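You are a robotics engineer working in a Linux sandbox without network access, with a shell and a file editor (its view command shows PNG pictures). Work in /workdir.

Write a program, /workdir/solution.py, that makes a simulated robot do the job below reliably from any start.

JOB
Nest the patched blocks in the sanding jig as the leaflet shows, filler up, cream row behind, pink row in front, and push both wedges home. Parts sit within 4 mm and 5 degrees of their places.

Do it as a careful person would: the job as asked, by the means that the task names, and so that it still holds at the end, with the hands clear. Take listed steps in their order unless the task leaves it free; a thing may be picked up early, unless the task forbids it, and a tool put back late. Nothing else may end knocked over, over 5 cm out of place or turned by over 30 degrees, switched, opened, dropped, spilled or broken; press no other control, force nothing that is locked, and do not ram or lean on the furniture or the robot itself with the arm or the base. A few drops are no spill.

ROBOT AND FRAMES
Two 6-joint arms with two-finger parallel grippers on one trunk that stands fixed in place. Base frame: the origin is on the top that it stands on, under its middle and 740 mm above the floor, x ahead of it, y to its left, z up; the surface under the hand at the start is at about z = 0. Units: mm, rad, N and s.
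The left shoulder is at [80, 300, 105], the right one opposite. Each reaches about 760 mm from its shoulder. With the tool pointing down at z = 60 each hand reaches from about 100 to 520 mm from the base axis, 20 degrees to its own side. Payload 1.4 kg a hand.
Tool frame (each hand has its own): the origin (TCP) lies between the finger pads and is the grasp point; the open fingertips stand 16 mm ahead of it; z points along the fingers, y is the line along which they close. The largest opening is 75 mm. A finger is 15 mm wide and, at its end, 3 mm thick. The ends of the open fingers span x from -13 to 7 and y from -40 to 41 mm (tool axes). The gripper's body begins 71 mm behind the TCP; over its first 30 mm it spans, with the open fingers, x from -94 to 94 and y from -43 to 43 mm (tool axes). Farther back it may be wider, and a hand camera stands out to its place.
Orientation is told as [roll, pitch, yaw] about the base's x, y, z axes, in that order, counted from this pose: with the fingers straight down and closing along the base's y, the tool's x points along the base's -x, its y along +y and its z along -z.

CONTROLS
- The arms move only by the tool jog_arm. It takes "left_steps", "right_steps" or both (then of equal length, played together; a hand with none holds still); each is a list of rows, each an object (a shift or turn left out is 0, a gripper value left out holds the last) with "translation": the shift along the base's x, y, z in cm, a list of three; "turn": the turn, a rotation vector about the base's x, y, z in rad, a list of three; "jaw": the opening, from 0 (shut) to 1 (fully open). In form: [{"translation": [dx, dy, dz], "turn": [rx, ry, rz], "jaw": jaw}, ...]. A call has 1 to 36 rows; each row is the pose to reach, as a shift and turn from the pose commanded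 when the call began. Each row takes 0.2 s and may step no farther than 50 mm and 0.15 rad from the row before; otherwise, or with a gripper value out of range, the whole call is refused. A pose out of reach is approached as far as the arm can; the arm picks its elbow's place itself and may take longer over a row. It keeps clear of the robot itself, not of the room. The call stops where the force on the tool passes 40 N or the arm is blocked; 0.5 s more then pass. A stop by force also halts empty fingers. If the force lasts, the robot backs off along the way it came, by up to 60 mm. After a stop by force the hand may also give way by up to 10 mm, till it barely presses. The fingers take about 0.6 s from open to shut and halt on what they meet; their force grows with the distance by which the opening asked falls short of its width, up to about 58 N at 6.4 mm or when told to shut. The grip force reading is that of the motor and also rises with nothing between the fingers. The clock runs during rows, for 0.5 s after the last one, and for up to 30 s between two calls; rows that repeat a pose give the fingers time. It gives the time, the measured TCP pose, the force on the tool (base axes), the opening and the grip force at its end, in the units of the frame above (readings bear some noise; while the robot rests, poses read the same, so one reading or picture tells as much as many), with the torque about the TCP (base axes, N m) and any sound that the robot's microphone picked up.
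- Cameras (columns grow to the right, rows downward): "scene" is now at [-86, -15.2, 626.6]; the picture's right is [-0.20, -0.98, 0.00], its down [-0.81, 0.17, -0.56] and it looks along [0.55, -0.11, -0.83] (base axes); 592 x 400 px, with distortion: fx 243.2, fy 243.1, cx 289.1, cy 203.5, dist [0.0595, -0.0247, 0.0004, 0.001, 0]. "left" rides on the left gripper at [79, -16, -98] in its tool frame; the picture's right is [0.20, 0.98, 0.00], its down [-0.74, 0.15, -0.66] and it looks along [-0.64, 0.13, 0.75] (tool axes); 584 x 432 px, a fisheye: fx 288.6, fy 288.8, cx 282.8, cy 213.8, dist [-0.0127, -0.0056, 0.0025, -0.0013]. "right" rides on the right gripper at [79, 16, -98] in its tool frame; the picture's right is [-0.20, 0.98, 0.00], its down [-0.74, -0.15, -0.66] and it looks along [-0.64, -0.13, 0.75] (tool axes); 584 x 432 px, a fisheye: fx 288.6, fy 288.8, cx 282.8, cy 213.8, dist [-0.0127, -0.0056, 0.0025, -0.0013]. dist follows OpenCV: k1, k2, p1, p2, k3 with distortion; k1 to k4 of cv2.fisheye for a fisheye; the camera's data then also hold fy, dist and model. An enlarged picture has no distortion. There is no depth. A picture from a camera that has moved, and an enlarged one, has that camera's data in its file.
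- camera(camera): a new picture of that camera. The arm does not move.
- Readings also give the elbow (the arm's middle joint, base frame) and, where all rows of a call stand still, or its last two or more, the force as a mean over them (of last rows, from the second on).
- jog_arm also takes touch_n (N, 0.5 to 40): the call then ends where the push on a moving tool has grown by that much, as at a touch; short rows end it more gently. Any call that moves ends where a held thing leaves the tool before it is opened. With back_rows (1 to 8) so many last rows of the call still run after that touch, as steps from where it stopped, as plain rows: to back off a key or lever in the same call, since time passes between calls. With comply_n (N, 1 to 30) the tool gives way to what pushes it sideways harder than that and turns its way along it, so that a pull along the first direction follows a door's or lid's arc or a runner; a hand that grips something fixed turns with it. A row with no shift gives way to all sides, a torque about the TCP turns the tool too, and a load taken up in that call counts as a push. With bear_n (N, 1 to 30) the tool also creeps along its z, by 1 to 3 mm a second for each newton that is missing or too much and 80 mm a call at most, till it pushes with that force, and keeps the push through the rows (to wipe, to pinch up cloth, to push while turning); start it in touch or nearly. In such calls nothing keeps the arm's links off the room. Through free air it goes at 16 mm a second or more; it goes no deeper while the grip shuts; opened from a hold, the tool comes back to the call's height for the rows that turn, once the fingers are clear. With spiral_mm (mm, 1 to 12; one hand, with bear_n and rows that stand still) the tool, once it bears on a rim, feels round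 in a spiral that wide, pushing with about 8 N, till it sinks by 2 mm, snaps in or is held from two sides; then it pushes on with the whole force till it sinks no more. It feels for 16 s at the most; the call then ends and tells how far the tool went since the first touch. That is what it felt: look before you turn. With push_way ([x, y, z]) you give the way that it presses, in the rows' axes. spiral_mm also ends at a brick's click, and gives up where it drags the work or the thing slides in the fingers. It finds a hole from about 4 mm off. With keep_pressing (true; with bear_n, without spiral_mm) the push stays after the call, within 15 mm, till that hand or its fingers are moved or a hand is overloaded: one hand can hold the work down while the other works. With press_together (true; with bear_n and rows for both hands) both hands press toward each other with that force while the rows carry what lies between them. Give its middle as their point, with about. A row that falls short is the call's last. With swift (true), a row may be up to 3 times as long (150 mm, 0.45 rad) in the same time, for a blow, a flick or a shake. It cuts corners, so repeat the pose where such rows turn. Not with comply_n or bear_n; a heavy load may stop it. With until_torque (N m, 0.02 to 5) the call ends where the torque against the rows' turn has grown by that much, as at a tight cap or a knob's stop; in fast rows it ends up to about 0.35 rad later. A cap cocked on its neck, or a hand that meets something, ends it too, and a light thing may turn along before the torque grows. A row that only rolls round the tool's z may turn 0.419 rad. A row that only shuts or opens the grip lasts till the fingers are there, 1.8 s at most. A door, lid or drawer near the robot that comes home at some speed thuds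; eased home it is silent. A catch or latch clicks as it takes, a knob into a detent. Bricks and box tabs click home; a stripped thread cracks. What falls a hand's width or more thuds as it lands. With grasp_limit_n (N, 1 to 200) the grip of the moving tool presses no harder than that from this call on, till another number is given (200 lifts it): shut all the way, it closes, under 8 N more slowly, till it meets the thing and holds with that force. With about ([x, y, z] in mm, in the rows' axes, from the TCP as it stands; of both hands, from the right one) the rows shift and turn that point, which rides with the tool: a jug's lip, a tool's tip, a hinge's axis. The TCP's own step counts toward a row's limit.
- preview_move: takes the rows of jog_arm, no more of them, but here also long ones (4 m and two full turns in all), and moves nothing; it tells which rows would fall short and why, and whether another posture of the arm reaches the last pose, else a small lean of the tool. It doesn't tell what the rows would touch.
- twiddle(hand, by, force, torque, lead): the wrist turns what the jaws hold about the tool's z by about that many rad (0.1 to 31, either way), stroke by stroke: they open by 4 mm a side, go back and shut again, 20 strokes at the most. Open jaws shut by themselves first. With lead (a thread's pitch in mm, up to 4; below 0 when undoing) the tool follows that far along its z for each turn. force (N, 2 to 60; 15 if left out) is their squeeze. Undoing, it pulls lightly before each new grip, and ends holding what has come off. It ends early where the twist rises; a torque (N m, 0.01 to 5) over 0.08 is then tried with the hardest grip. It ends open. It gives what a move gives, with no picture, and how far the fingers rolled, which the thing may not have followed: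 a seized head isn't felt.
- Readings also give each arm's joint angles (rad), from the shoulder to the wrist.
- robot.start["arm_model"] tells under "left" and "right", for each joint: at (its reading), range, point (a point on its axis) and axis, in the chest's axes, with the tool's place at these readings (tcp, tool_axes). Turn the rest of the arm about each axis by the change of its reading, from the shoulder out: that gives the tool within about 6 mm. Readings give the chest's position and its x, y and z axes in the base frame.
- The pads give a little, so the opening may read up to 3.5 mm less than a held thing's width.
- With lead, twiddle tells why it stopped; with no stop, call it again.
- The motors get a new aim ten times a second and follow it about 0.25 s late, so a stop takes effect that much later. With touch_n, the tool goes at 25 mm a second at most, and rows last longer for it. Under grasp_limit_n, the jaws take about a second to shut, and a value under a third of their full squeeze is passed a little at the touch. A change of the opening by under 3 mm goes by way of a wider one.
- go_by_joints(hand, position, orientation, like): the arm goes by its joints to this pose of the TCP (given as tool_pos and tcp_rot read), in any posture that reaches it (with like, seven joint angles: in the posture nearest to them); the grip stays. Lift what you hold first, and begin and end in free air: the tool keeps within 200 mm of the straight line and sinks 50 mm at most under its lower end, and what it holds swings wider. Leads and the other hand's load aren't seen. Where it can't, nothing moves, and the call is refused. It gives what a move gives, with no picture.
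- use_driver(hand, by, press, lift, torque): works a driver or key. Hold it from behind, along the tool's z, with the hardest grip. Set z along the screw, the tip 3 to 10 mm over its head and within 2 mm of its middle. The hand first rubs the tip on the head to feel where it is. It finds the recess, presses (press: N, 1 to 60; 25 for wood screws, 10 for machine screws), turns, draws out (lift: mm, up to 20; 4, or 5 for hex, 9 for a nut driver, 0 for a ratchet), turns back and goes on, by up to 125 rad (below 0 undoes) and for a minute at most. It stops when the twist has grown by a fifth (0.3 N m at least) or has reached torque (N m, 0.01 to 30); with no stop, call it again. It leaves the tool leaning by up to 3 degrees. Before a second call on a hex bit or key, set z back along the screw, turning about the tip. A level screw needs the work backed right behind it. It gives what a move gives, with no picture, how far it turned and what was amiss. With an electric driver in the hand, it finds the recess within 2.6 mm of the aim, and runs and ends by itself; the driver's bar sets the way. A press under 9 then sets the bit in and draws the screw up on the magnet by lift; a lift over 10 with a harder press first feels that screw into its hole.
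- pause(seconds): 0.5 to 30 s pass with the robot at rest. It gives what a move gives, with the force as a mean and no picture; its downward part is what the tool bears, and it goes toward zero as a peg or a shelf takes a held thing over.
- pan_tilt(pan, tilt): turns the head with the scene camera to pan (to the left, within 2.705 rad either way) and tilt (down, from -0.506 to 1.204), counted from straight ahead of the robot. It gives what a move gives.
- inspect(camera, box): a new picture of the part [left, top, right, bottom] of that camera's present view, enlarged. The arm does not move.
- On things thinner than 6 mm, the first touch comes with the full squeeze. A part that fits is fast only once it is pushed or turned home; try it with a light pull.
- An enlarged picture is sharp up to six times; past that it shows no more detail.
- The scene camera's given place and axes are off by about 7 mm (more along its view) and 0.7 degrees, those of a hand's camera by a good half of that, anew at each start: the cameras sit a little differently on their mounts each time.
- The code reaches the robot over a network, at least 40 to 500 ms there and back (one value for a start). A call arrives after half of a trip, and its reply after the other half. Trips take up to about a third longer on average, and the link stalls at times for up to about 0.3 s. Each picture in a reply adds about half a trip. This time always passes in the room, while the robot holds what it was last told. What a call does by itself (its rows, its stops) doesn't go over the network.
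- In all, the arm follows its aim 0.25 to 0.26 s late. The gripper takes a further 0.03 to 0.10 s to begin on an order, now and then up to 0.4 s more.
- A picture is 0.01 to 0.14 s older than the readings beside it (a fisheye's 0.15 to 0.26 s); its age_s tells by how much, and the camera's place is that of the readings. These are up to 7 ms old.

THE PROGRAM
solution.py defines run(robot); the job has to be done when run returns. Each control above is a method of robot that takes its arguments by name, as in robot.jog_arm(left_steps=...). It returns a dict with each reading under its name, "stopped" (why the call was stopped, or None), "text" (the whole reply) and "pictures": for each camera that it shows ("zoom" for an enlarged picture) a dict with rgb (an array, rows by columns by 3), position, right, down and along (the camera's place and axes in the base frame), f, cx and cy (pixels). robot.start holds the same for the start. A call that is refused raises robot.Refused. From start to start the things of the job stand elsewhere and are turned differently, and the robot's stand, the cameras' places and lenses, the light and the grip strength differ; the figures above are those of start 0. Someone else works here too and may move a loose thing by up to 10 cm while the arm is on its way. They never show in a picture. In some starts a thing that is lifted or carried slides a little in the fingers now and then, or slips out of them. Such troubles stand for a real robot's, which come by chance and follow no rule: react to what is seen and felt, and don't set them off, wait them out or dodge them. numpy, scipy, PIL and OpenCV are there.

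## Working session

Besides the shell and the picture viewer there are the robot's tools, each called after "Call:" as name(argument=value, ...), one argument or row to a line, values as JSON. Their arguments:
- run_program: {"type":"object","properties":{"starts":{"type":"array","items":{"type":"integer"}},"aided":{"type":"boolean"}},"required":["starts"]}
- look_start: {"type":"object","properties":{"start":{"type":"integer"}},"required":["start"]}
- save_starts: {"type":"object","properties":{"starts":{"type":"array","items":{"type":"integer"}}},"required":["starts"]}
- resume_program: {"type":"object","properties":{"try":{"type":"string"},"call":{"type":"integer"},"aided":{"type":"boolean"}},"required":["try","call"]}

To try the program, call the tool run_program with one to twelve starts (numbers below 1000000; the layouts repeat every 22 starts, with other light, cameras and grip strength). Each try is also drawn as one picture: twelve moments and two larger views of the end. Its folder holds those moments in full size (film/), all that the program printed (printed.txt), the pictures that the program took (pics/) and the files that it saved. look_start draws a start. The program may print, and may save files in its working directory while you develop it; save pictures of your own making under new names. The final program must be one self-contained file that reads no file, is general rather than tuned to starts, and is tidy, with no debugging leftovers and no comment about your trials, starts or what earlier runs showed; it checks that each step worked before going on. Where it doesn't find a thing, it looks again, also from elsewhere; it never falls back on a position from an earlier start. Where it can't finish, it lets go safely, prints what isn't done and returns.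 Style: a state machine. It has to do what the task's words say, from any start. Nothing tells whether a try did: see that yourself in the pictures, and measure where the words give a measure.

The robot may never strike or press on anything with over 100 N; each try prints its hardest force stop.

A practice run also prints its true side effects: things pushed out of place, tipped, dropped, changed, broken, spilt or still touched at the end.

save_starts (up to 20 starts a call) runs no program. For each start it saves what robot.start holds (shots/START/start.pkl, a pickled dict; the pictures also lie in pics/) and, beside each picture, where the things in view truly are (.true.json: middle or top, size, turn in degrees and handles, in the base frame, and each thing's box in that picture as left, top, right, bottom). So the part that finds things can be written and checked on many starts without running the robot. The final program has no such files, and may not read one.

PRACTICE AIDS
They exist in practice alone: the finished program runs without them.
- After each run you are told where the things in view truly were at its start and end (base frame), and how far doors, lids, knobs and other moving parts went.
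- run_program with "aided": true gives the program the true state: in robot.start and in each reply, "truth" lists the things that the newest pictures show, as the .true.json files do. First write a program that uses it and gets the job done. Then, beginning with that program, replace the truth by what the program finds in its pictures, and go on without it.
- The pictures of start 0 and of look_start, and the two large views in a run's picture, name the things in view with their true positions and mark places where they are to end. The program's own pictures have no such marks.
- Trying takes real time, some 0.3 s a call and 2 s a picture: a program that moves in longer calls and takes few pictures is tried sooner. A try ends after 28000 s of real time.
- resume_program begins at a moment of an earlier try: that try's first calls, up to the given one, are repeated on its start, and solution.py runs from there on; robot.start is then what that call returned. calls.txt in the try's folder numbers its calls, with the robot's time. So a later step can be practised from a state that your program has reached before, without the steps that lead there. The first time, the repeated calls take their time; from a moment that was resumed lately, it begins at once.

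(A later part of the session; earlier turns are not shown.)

View /workdir/v/a.png

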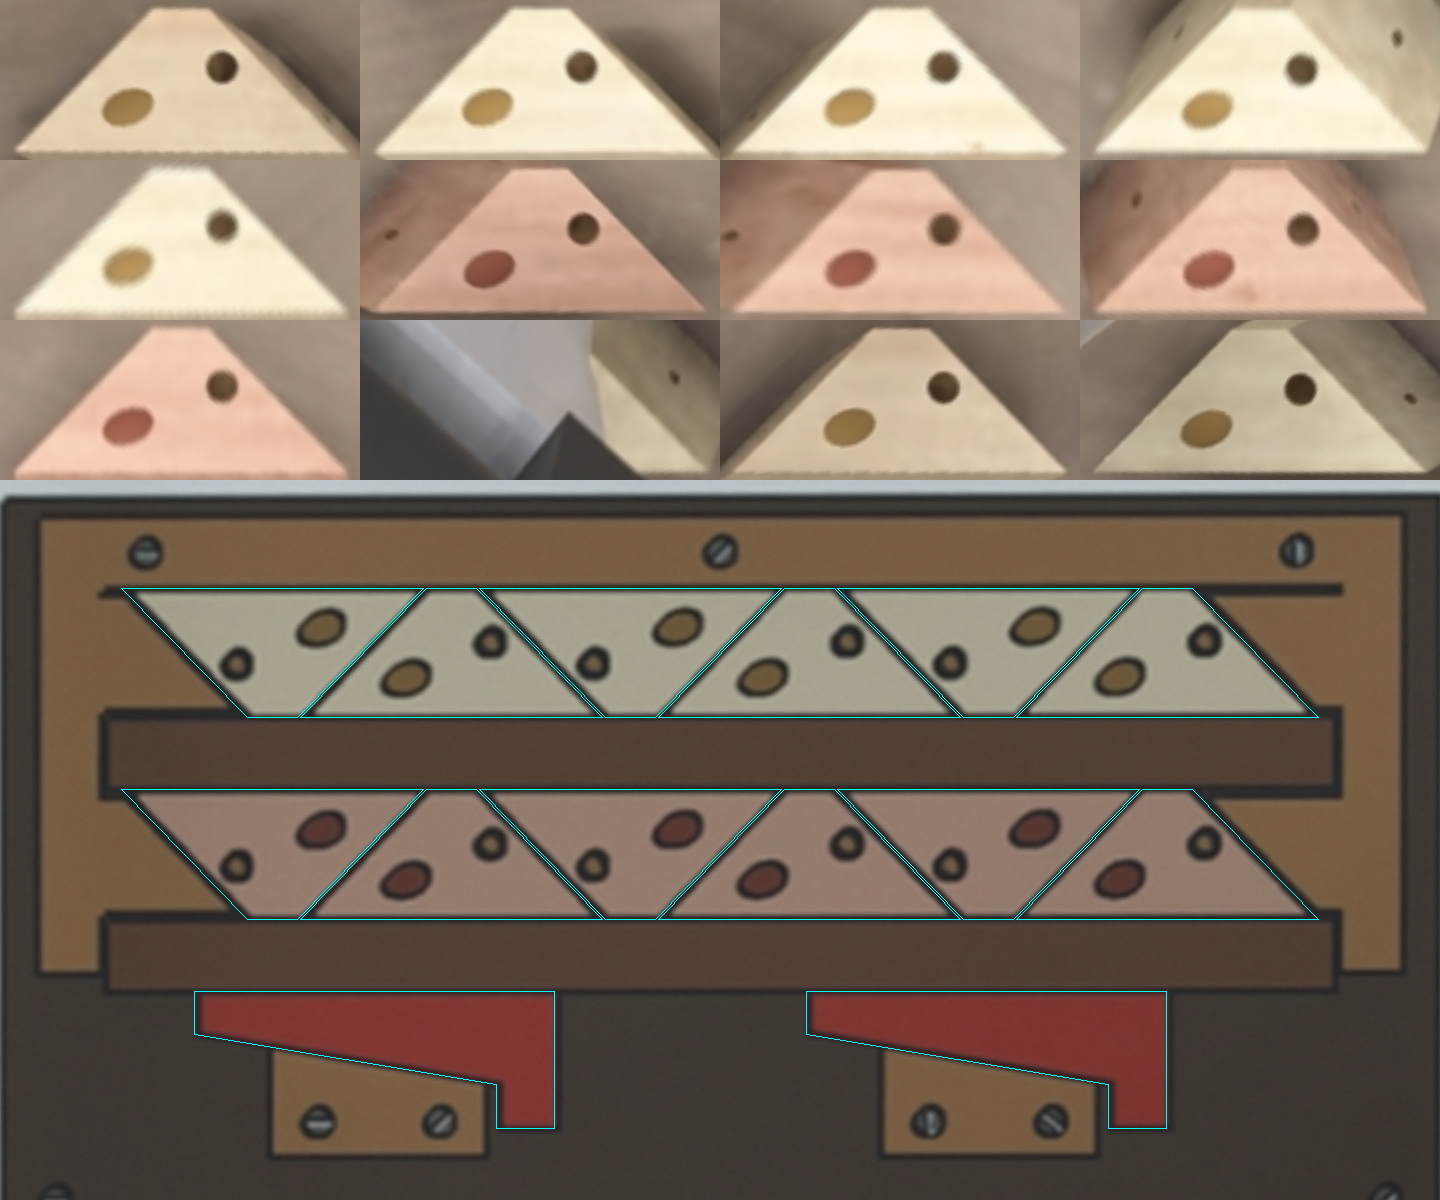

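```bash
cd /workdir; ls -la . src v runs | head -150; cat src/a_geom.py
```

```text
.:
total 2296
drwxr-xr-x  8 agent agent    4096 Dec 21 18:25 .
drwxr-xr-x 22 root  root     4096 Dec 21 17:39 ..
-rw-r--r--  1 agent agent    5645 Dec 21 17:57 ba.py
-rw-r--r--  1 agent agent     919 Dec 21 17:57 ba0.pkl
-rw-r--r--  1 agent agent    3522 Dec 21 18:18 ba2.py
-rw-r--r--  1 agent agent    1451 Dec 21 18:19 cal.py
-rw-r--r--  1 agent agent    2632 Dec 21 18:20 cal2.py
-rw-r--r--  1 agent agent    1072 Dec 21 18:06 col.py
-rw-r--r--  1 agent agent     494 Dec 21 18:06 data0.py
-rw-r--r--  1 agent agent    1964 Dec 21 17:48 devbase.py
-rw-r--r--  1 agent agent    1524 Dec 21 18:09 fing.py
-rw-r--r--  1 agent agent    3729 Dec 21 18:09 fing2.py
-rw-r--r--  1 agent agent 1116897 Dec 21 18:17 hv.pkl
-rw-r--r--  1 agent agent    4254 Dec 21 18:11 hv.py
-rw-r--r--  1 agent agent 1117984 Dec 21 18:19 hv2.pkl
-rw-r--r--  1 agent agent    1501 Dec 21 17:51 kin.py
-rw-r--r--  1 agent agent     556 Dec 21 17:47 kin0.py
-rw-r--r--  1 agent agent    1879 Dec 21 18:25 m1.py
-rw-r--r--  1 agent agent     519 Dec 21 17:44 mont.py
drwxr-xr-x  2 agent agent    4096 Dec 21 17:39 pics
drwxr-xr-x 10 agent agent    4096 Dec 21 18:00 runs
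-rw-r--r--  1 agent agent       0 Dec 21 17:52 s2.py
drwxr-xr-x 22 agent agent    4096 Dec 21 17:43 shots
-rw-r--r--  1 agent agent    5249 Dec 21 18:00 solution.py
drwxr-xr-x  2 agent agent    4096 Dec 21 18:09 src
drwxr-xr-x  3 agent agent    4096 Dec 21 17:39 start0
drwxr-xr-x  2 agent agent    4096 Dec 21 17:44 v
-rw-r--r--  1 agent agent    3047 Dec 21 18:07 vis0.py

runs:
total 40
drwxr-xr-x 10 agent agent 4096 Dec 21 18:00 .
drwxr-xr-x  8 agent agent 4096 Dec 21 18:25 ..
drwxr-xr-x  4 agent agent 4096 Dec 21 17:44 002_start0
drwxr-xr-x  3 agent agent 4096 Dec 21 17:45 003_start15
drwxr-xr-x  4 agent agent 4096 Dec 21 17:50 004_start0
drwxr-xr-x  4 agent agent 4096 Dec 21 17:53 005_start0
drwxr-xr-x  4 agent agent 4096 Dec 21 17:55 006_start0
drwxr-xr-x  4 agent agent 4096 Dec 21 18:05 007_start0
drwxr-xr-x  4 agent agent 4096 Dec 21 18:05 007_start1
drwxr-xr-x  4 agent agent 4096 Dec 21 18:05 007_start6

src:
total 28
drwxr-xr-x 2 agent agent  4096 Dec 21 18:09 .
drwxr-xr-x 8 agent agent  4096 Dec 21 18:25 ..
-rw-r--r-- 1 agent agent  5449 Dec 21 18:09 a_geom.py
-rw-r--r-- 1 agent agent 10906 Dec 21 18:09 c_view.py

v:
total 2192
drwxr-xr-x 2 agent agent    4096 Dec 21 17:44 .
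drwxr-xr-x 8 agent agent    4096 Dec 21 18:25 ..
-rw-r--r-- 1 agent agent 1206951 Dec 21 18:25 a.png
-rw-r--r-- 1 agent agent 1024088 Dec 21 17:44 b.png
import cv2
import numpy as np
from scipy.spatial import ConvexHull
from scipy.spatial.transform import Rotation

DEG = np.pi / 180


# ---------------------------------------------------------------- poses (4 x 4, mm)

def shift(x=0.0, y=0.0, z=0.0):
    pose = np.eye(4)
    pose[:3, 3] = x, y, z
    return pose


def turn(x=0.0, y=0.0, z=0.0):
    """The turn by the rotation vector (x, y, z)."""
    pose = np.eye(4)
    pose[:3, :3] = cv2.Rodrigues(np.array([x, y, z], float))[0]
    return pose


def planar(x, y, yaw, z=0.0):
    return shift(x, y, z) @ turn(z=yaw)


def inverse(pose):
    back = np.eye(4)
    back[:3, :3] = pose[:3, :3].T
    back[:3, 3] = -pose[:3, :3].T @ pose[:3, 3]
    return back


def apply(pose, points):
    return np.asarray(points, float) @ pose[:3, :3].T + pose[:3, 3]


def nudged(pose, step):
    """The pose shifted by step[:3] and turned about its own origin by step[3:] (outer axes)."""
    new = turn(*step[3:]) @ pose
    new[:3, 3] = pose[:3, 3] + step[:3]
    return new


def step_between(old, new):
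    """The step that nudges old to new."""
    rotvec = Rotation.from_matrix(new[:3, :3] @ old[:3, :3].T).as_rotvec()
    return np.r_[new[:3, 3] - old[:3, 3], rotvec]


def yaw_of(pose):
    return np.arctan2(pose[1, 0], pose[0, 0])


def tilt_of(pose):
    return np.arccos(np.clip(pose[2, 2], -1, 1))


def levelled(pose, z):
    return planar(pose[0, 3], pose[1, 3], yaw_of(pose), z)


def wrap(angle):
    return (angle + np.pi) % (2 * np.pi) - np.pi


def spread(mm_xy, mm_z, deg_tilt, deg_yaw):
    """A covariance of pose steps."""
    return np.diag(np.square([mm_xy, mm_xy, mm_z, deg_tilt * DEG, deg_tilt * DEG, deg_yaw * DEG]))


# ---------------------------------------------------------------- shapes

def box(x0, x1, y0, y1):
    return [(x0, y0), (x1, y0), (x1, y1), (x0, y1)]


def prism(outline, z0, z1):
    return np.array([[(x, y, z) for x, y in outline] for z in (z0, z1)], float)


class Shape:
    """Convex solids, each a lower and an upper ring of corners, with samples along their edges."""

    def __init__(self, solids, plain=(), ovals=(), pitch=2.5):
        self.solids = list(solids) + list(plain)
        self.faces = [np.unique(ConvexHull(s.reshape(-1, 3)).equations.round(6), axis=0)
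                      for s in self.solids]
        self.corners = np.concatenate([s.reshape(-1, 3) for s in self.solids])
        self.radius = np.linalg.norm(self.corners, axis=1).max()
        rows = []
        for k, solid in enumerate(solids):
            own = np.concatenate(list(self._edges(solid, pitch)))
            for faces in self.faces[:k] + self.faces[k + 1:len(solids)]:
                own = own[(own[:, :3] @ faces[:, :3].T + faces[:, 3]).max(1) > 0.7]
            rows.append(own)
        for x, y, z, a, b in ovals:
            t = np.linspace(0, 2 * np.pi, 10, endpoint=False)[:, None]
            c, s, one = np.cos(t), np.sin(t), np.ones_like(t)
            rows.append(np.hstack([x + a * c, y + b * s, z * one, -a * s, b * c, 0 * t,
                                   one * [0, 0, 1, 0, 0, 1, 1]]))
        rows = np.concatenate(rows)
        self.points = rows[:, :3]
        self.tangents = rows[:, 3:6] / np.linalg.norm(rows[:, 3:6], axis=1, keepdims=True)
        self.sides = rows[:, 6:12].reshape(-1, 2, 3)
        self.weights = rows[:, 12]

    @staticmethod
    def _edges(solid, pitch):
        low, high = solid
        count, middle = len(low), solid.mean((0, 1))

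        def normal(a, b, on_face):
            n = np.cross(a, b)
            return n / np.linalg.norm(n) * np.sign(n @ (on_face - middle))

        walls = [normal(high[(i + 1) % count] - low[i], high[i] - low[(i + 1) % count],
                        solid[:, [i, (i + 1) % count]].mean((0, 1))) for i in range(count)]
        foot, top = (normal(r[2] - r[0], r[3] - r[1], r.mean(0)) for r in solid)
        for i in range(count):
            j = (i + 1) % count
            for a, b, n1, n2, weight in ((high[i], high[j], top, walls[i], 1.0),
                                         (low[i], high[i], walls[i - 1], walls[i], 0.7),
                                         (low[i], low[j], foot, walls[i], 0.4)):
                n = max(1, int(np.linalg.norm(b - a) / pitch))
                at = a + (b - a) * ((np.arange(n) + 0.5) / n)[:, None]
                yield np.hstack([at, np.tile(np.r_[b - a, n1, n2, weight], (n, 1))])

    def gap(self, points):
        """A lower bound of each point's distance from the shape; below 0 inside it."""
        return np.min([(points @ f[:, :3].T + f[:, 3]).max(-1) for f in self.faces], axis=0)

    def hides(self, eye, points):
        """Which points lie behind the shape as seen from the eye (all in the shape's frame)."""
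        hidden = np.zeros(len(points), bool)
        for faces in self.faces:
            start = faces[:, :3] @ eye + faces[:, 3] + 0.2
            drop = start - (points @ faces[:, :3].T + faces[:, 3] + 0.2)
            cross = start / np.where(np.abs(drop) < 1e-9, 1e-9, drop)
            enter = np.where(drop > -1e-9, cross, 0).max(1)
            leave = np.where(drop <= -1e-9, cross, 1).min(1)
            hidden |= np.maximum(enter, 0) < np.minimum(leave, 1)
        return hidden


class Thing:
    def __init__(self, kind, shape, pose):
        self.kind, self.shape, self.pose = kind, shape, pose

    def gap(self, points):
        return self.shape.gap(apply(inverse(self.pose), points))
```

```bash
cd /workdir; cat src/c_view.py; cat kin.py; cat devbase.py
```

```text
from a_geom import *


# ---------------------------------------------------------------- pictures and edge fitting

class View:
    """One picture with its lens, the camera's believed pose and a mask of what is of no use."""

    def __init__(self, picture, pose=None):
        self.rgb = np.ascontiguousarray(picture["rgb"])
        self.focal = np.array([picture["f"], picture.get("fy", picture["f"])], float)
        self.centre = np.array([picture["cx"], picture["cy"]], float)
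        self.model, self.dist = picture.get("model"), picture.get("dist")
        self.told = np.eye(4)
        axes = np.array([picture["right"], picture["down"], picture["along"]], float).T
        self.told[:3, :3] = Rotation.from_matrix(axes).as_matrix()
        self.told[:3, 3] = picture["position"]
        self.pose = self.told if pose is None else pose
        self.smooth = cv2.GaussianBlur(self.rgb.astype(np.float32), (0, 0), 0.6)
        rim = cv2.morphologyEx((self.rgb.max(2) < 12).astype(np.uint8), cv2.MORPH_OPEN, np.ones((5, 5)))
        self.masked = cv2.dilate(rim, np.ones((9, 9)))
        self.masked[:2] = self.masked[-2:] = self.masked[:, :2] = self.masked[:, -2:] = 1

    def project(self, points):
        local = (points - self.pose[:3, 3]) @ self.pose[:3, :3]
        k = self.dist
        if self.model == "fisheye":
            r = np.hypot(local[..., 0], local[..., 1]) + 1e-9
            t = np.minimum(np.arctan2(r, local[..., 2]), 1.6)
            s = t * t
            flat = local[..., :2] * (t * (1 + s * (k[0] + s * (k[1] + s * (k[2] + s * k[3])))) / r)[..., None]
        else:
            flat = local[..., :2] / np.maximum(local[..., 2:], 1e-3)
            if self.model == "radial":
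                x, y = flat[..., 0], flat[..., 1]
                s = np.minimum(x * x + y * y, 2.6)
                gain = 1 + s * (k[0] + s * (k[1] + s * k[4]))
                flat = np.stack([x * gain + 2 * k[2] * x * y + k[3] * (s + 2 * x * x),
                                 y * gain + 2 * k[3] * x * y + k[2] * (s + 2 * y * y)], -1)
        return np.clip(flat * self.focal + self.centre, -9999, 9999)

    def usable(self, pixels):
        rows, cols = self.masked.shape
        at = np.rint(pixels).astype(int)
        return self.masked[np.clip(at[..., 1], 0, rows - 1), np.clip(at[..., 0], 0, cols - 1)] == 0

    def colours(self, pixels, image=None):
        """The picture's values at an n x m array of pixels."""
        at = pixels.astype(np.float32)
        return cv2.remap(self.smooth if image is None else image, at[..., 0], at[..., 1],
                         cv2.INTER_LINEAR, borderMode=cv2.BORDER_REPLICATE)

    def mask_out(self, thing, margin=3):
        cover = np.zeros_like(self.masked)
        for solid in thing.shape.solids:
            corners = apply(thing.pose, solid.reshape(-1, 3))
            between = corners + np.linspace(0, 1, 9)[:, None, None, None] * (corners[:, None] - corners)
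            hull = cv2.convexHull(np.rint(self.project(between.reshape(-1, 3))).astype(np.int32))
            cv2.fillConvexPoly(cover, hull, 1)
        self.masked |= cv2.dilate(cover, np.ones((2 * margin + 1,) * 2))

    def edges(self, thing, others=(), outline_only=False):
        """The thing's edge samples that show: points, pixels, normals in the picture, weights."""
        shape, eye = thing.shape, self.pose[:3, 3]
        sight = apply(inverse(thing.pose), eye) - shape.points
        sight /= np.linalg.norm(sight, axis=1, keepdims=True)
        facing = np.einsum("nij,nj->ni", shape.sides, sight)
        most, least = facing.max(1), facing.min(1)
        keep = (most > 0.12) & ((least < 0) if outline_only else (least < 0) | (least > 0.08))
        points = apply(thing.pose, shape.points)
        pixels = self.project(points)
        keep &= self.usable(pixels)
        for other in [thing] + [o for o in others if o is not thing]:
            if keep.any() and (other is thing or self._may_hide(other, thing)):
                back = inverse(other.pose)
                keep[keep] = ~other.shape.hides(apply(back, eye), apply(back, points[keep]))
        along = self.project(points[keep] + 0.2 * shape.tangents[keep] @ thing.pose[:3, :3].T) - pixels[keep]
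        length = np.linalg.norm(along, axis=1) + 1e-9
        normals = along[:, ::-1] * [-1, 1] / length[:, None]
        return points[keep], pixels[keep], normals, shape.weights[keep] * np.minimum(1, length / 0.15)

    def _may_hide(self, other, thing):
        ray, to = thing.pose[:3, 3] - self.pose[:3, 3], other.pose[:3, 3] - self.pose[:3, 3]
        off = to - ray * np.clip(to @ ray / (ray @ ray), 0, 1)
        return np.linalg.norm(off) < other.shape.radius + thing.shape.radius

    def contrast(self, pixels, normals, reach, step=0.5):
        """Colour contrast across each edge sample, at offsets of up to reach pixels."""
        offsets = np.arange(-reach - 2 * step, reach + 2.01 * step, step)
        line = pixels[:, None] + normals[:, None] * offsets[:, None]
        along = normals[:, None, ::-1] * [-1, 1]
        profile = sum(self.colours(line + k * along) for k in (-1.2, 0, 1.2)) / 3
        change = profile[:, 2:] - profile[:, :-2]
        grey = change.mean(2, keepdims=True)
        return offsets[1:-1], np.sqrt(3 * grey[..., 0] ** 2 + 4 * ((change - grey) ** 2).sum(2))

    def find_edges(self, pixels, normals, reach):
        """Offset and strength of the best edge near each sample."""
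        offsets, strength = self.contrast(pixels, normals, reach)
        inner = strength[:, 1:-1]
        peak = (inner >= strength[:, :-2]) & (inner > strength[:, 2:])
        merit = peak * np.sqrt(inner) * np.exp(-0.9 * (offsets[1:-1] / reach) ** 2)
        rows, k = np.arange(len(pixels)), merit.argmax(1) + 1
        a, b, c = strength[rows, k - 1], strength[rows, k], strength[rows, k + 1]
        found = offsets[k] + 0.5 * np.clip(0.5 * (a - c) / np.minimum(a - 2 * b + c, -1e-6), -1, 1)
        return found, b * peak.any(1)

    def slopes(self, points, pixels, normals, about):
        """How each sample moves along its normal per step of its body about the given point."""
        grad = np.stack([((self.project(points + 0.05 * axis) - pixels) * normals).sum(1) / 0.05
                         for axis in np.eye(3)], 1)
        return np.hstack([grad, np.cross(points - about, grad)])

    def agreement(self, thing, others=(), outline_only=False):
        """The share of the thing's visible edges that the picture bears out, and their number."""
        _, pixels, normals, weights = self.edges(thing, others, outline_only)
        if len(pixels) < 5:
            return 0.0, 0
        found, strength = self.find_edges(pixels, normals, 2.5)
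        return float(np.average((np.abs(found) < 1.0) & (strength > 5), weights=weights)), len(pixels)


EDGE_NOISE = 1.2


def edge_equations(view, things, others, about, reach, outline_only=False):
    """Slopes, offsets and weights of all edges of the things that are found in the view."""
    parts = [view.edges(thing, others, outline_only) for thing in things]
    points, pixels, normals, weights = (np.concatenate(column) for column in zip(*parts))
    if len(points) == 0:
        return np.zeros((0, 6)), np.zeros(0), np.zeros(0)
    found, strength = view.find_edges(pixels, normals, reach)
    return view.slopes(points, pixels, normals, about), found, weights * np.clip((strength - 3) / 12, 0, 1)


def refine(pose, prior, covariance, equations, reaches):
    """Robust fit of a pose to edges. equations(pose, reach) searches them anew each round."""
    stiffness = np.linalg.inv(covariance)
    for reach in reaches:
        slopes, found, weights = equations(pose, reach)
        off, step = step_between(prior, pose), np.zeros(6)
        for softness in (0.6, 0.3, 0.2):
            trust = weights / (1 + ((found - slopes @ step) / (softness * reach)) ** 2) ** 2 / EDGE_NOISE ** 2
            normal = slopes.T @ (slopes * trust[:, None]) + stiffness
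            step = np.linalg.solve(normal, slopes.T @ (trust * found) - stiffness @ off)
        pose = nudged(pose, step)
    return pose, np.linalg.inv(normal)


def fit_thing(views, thing, others, covariance, reaches=(5, 3, 2, 2), prior=None):
    """Move the thing to where the views show it. Returns the covariance of its pose."""
    def equations(pose, reach):
        thing.pose = pose
        parts = [edge_equations(view, [thing], others, pose[:3, 3], reach) for view in views]
        return [np.concatenate(column) for column in zip(*parts)]

    thing.pose, left = refine(thing.pose, thing.pose if prior is None else prior, covariance, equations, reaches)
    return left


def fit_camera(views, things, others, covariance, reaches=(5, 3, 2, 2), prior=None, outline_only=False):
    """Move the camera that took all the views to where they fit the things."""
    def equations(pose, reach):
        for view in views:
            view.pose = pose
        parts = [edge_equations(view, things, others, pose[:3, 3], reach, outline_only) for view in views]
        slopes, found, weights = (np.concatenate(column) for column in zip(*parts))
        return -slopes, found, weights

    start = views[0].pose
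    pose, left = refine(start, start if prior is None else prior, covariance, equations, reaches)
    for view in views:
        view.pose = pose
    return left


def best_steps(view, things, others, about, steps, count=1, blur=1.5, outline_only=False):
    """Of many trial steps of the things about a point, those that lay most edges on contrast."""
    parts = [view.edges(thing, others, outline_only) for thing in things]
    points, pixels, normals, weights = (np.concatenate(column) for column in zip(*parts))
    if len(points) < 5:
        return np.zeros((1, 6))
    some = slice(None, None, 1 + len(points) // 500)
    points, pixels, normals, weights = points[some], pixels[some], normals[some], weights[some]
    moves = view.slopes(points, pixels, normals, about) @ steps.T
    reach = min(60, int(np.abs(moves).max()) + 2)
    offsets, strength = view.contrast(pixels, normals, reach, step=1.0)
    strength = np.sqrt(np.clip(strength - 4, 0, 50)).astype(np.float32)
    strength *= view.usable(pixels[:, None] + normals[:, None] * offsets[:, None])
    strength = cv2.GaussianBlur(strength, (int(blur * 3) * 2 + 1, 1), blur)
    at = np.clip(np.rint(moves - offsets[0]).astype(int), 0, len(offsets) - 1)
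    scores = weights @ np.take_along_axis(strength, at, 1)
    chosen = []
    for _ in range(count):
        chosen.append(scores.argmax())
        scores[np.abs(moves - moves[:, chosen[-1:]]).mean(0) < 3 * blur] = -1
    return steps[chosen]


def grid(*axes):
    """All combinations of six ranges, each given as (half width, count) or 0."""
    ranges = [np.linspace(-axis[0], axis[0], axis[1]) if axis else [0.0] for axis in axes]
    return np.stack(np.meshgrid(*ranges), -1).reshape(-1, 6)
import numpy as np
from scipy.spatial.transform import Rotation as Rot
R0=np.diag([-1.,1.,-1.])
def rx(a): c,s=np.cos(a),np.sin(a); return np.array([[1,0,0],[0,c,-s],[0,s,c]])
def ry(a): c,s=np.cos(a),np.sin(a); return np.array([[c,0,s],[0,1,0],[-s,0,c]])
def rz(a): c,s=np.cos(a),np.sin(a); return np.array([[c,-s,0],[s,c,0],[0,0,1]])
SIDE={'left':1,'right':-1}
L1=264.;L2=np.hypot(245,60);BEND=np.arctan2(60,245);L3=74.;L4=166.25;OFF=44.
LO=np.array([-2.583,-1.536,0.035,-1.536,0.035,-2.059]);HI=np.array([3.019,2.059,3.054,1.536,3.107,2.059])
def six(q): return np.array([q[0],q[1],q[3],q[4],q[5],q[6]])
def fk(h,q):
    s=SIDE[h]; A=rz(-s*q[0]); up=np.array([0,0,1.])
    sh=np.array([60,300*s,105])+A@[20,0,0]
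    el=sh+A@ry(q[1])@up*L1
    w1=el+A@ry(q[1]+q[2]-BEND)@up*L2
    B=A@ry(q[1]+q[2]+q[3]-np.pi)
    w2=w1-B@up*L3
    C=B@rx(s*(q[4]-np.pi/2))@rz(s*q[5])@R0
    return w2+C@[OFF,0,L4],C
def ik(h,p,R):
    s=SIDE[h]; w2=np.asarray(p)-R@[OFF,0,L4]-[60,300*s,105]
    a=np.arctan2(w2[1],w2[0]); M=rz(-a)@R@R0
    b=np.arcsin(np.clip(-M[1,2],-1,1)); th=np.arctan2(M[0,2],M[2,2]); c=np.arctan2(M[1,0],M[1,1])
    r=np.hypot(w2[0],w2[1])-20+L3*np.sin(th); z=w2[2]+L3*np.cos(th)
    d=np.hypot(r,z); ce=(d*d-L1*L1-L2*L2)/(2*L1*L2)
    if abs(ce)>1: return None
    e=np.arccos(ce); q2=np.arctan2(r,z)-np.arctan2(L2*np.sin(e),L1+L2*np.cos(e))
    return np.array([-s*a,q2,e+BEND,th+np.pi-q2-e-BEND,np.pi/2+s*b,s*c])
def ok(q,m=0.03): return q is not None and (q>LO+m).all() and (q<HI-m).all()
import numpy as np, pickle, time
from scipy.spatial.transform import Rotation as Rot
R0=np.diag([-1.,1.,-1.])
np.set_printoptions(precision=3,suppress=True,linewidth=200)
def rpy2R(r): return Rot.from_euler('xyz',r).as_matrix()@R0
def R2rpy(R): return Rot.from_matrix(R@R0).as_euler('xyz')
LOG=[]
def strip(r):
    d={k:v for k,v in r.items() if k not in('pictures','text')}
    d['pictures']={c:{k:v for k,v in p.items() if k!='rgb'} for c,p in r.get('pictures',{}).items()}
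    return d
class Dev:
    def __init__(s,robot):
        s.r=robot; s.last=robot.start
        s.cmd={h:[np.array(robot.start[h+'_tool_pos'],float),rpy2R(robot.start[h+'_tcp_rot'])] for h in('left','right')}
    def call(s,name,tag=None,**k):
        t=time.time()
        r=getattr(s.r,name)(**k)
        LOG.append((name,tag,k,strip(r),{h:(c[0].copy(),c[1].copy()) for h,c in s.cmd.items()},time.time()-t))
        if 'left_tool_pos' in r: s.last=r
        return r
    def rows(s,h,p,R,jaw=None,v=35,w=0.12,hold=0):
        p0,Ra=s.cmd[h]; d=np.array(p,float)-p0; rv=Rot.from_matrix(R@Ra.T).as_rotvec()
        n=int(max(1,np.ceil(np.linalg.norm(d)/v),np.ceil(np.linalg.norm(rv)/w)))
        rows=[dict(translation=list(d*(i+1)/n/10),turn=list(rv*(i+1)/n)) for i in range(n)]
        rows+=[dict(rows[-1]) for _ in range(hold)]
        if jaw is not None:
            for r in rows: r['jaw']=jaw
        return rows
    def go(s,h,p,rpy,jaw=None,v=35,w=0.12,hold=0,tag=None,quiet=False,**k):
        R=rpy2R(rpy) if np.size(rpy)==3 else rpy
        rows=s.rows(h,p,R,jaw,v,w,hold)
        s.cmd[h]=[np.array(p,float),R]
        r=s.call('jog_arm',tag,**{h+'_steps':rows},**k)
        if not quiet: print(h,'t',r['t'],'cmd',np.array(p),'err',np.array(r[h+'_tool_pos'])-p,'rot',np.degrees(Rot.from_matrix(rpy2R(r[h+'_tcp_rot'])@R.T).as_rotvec()).round(2),'F',r[h+'_wrist_force'],r['stopped'],list(r['pictures']))
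        return r
    def save(s): pickle.dump(LOG,open('log.pkl','wb'))
```

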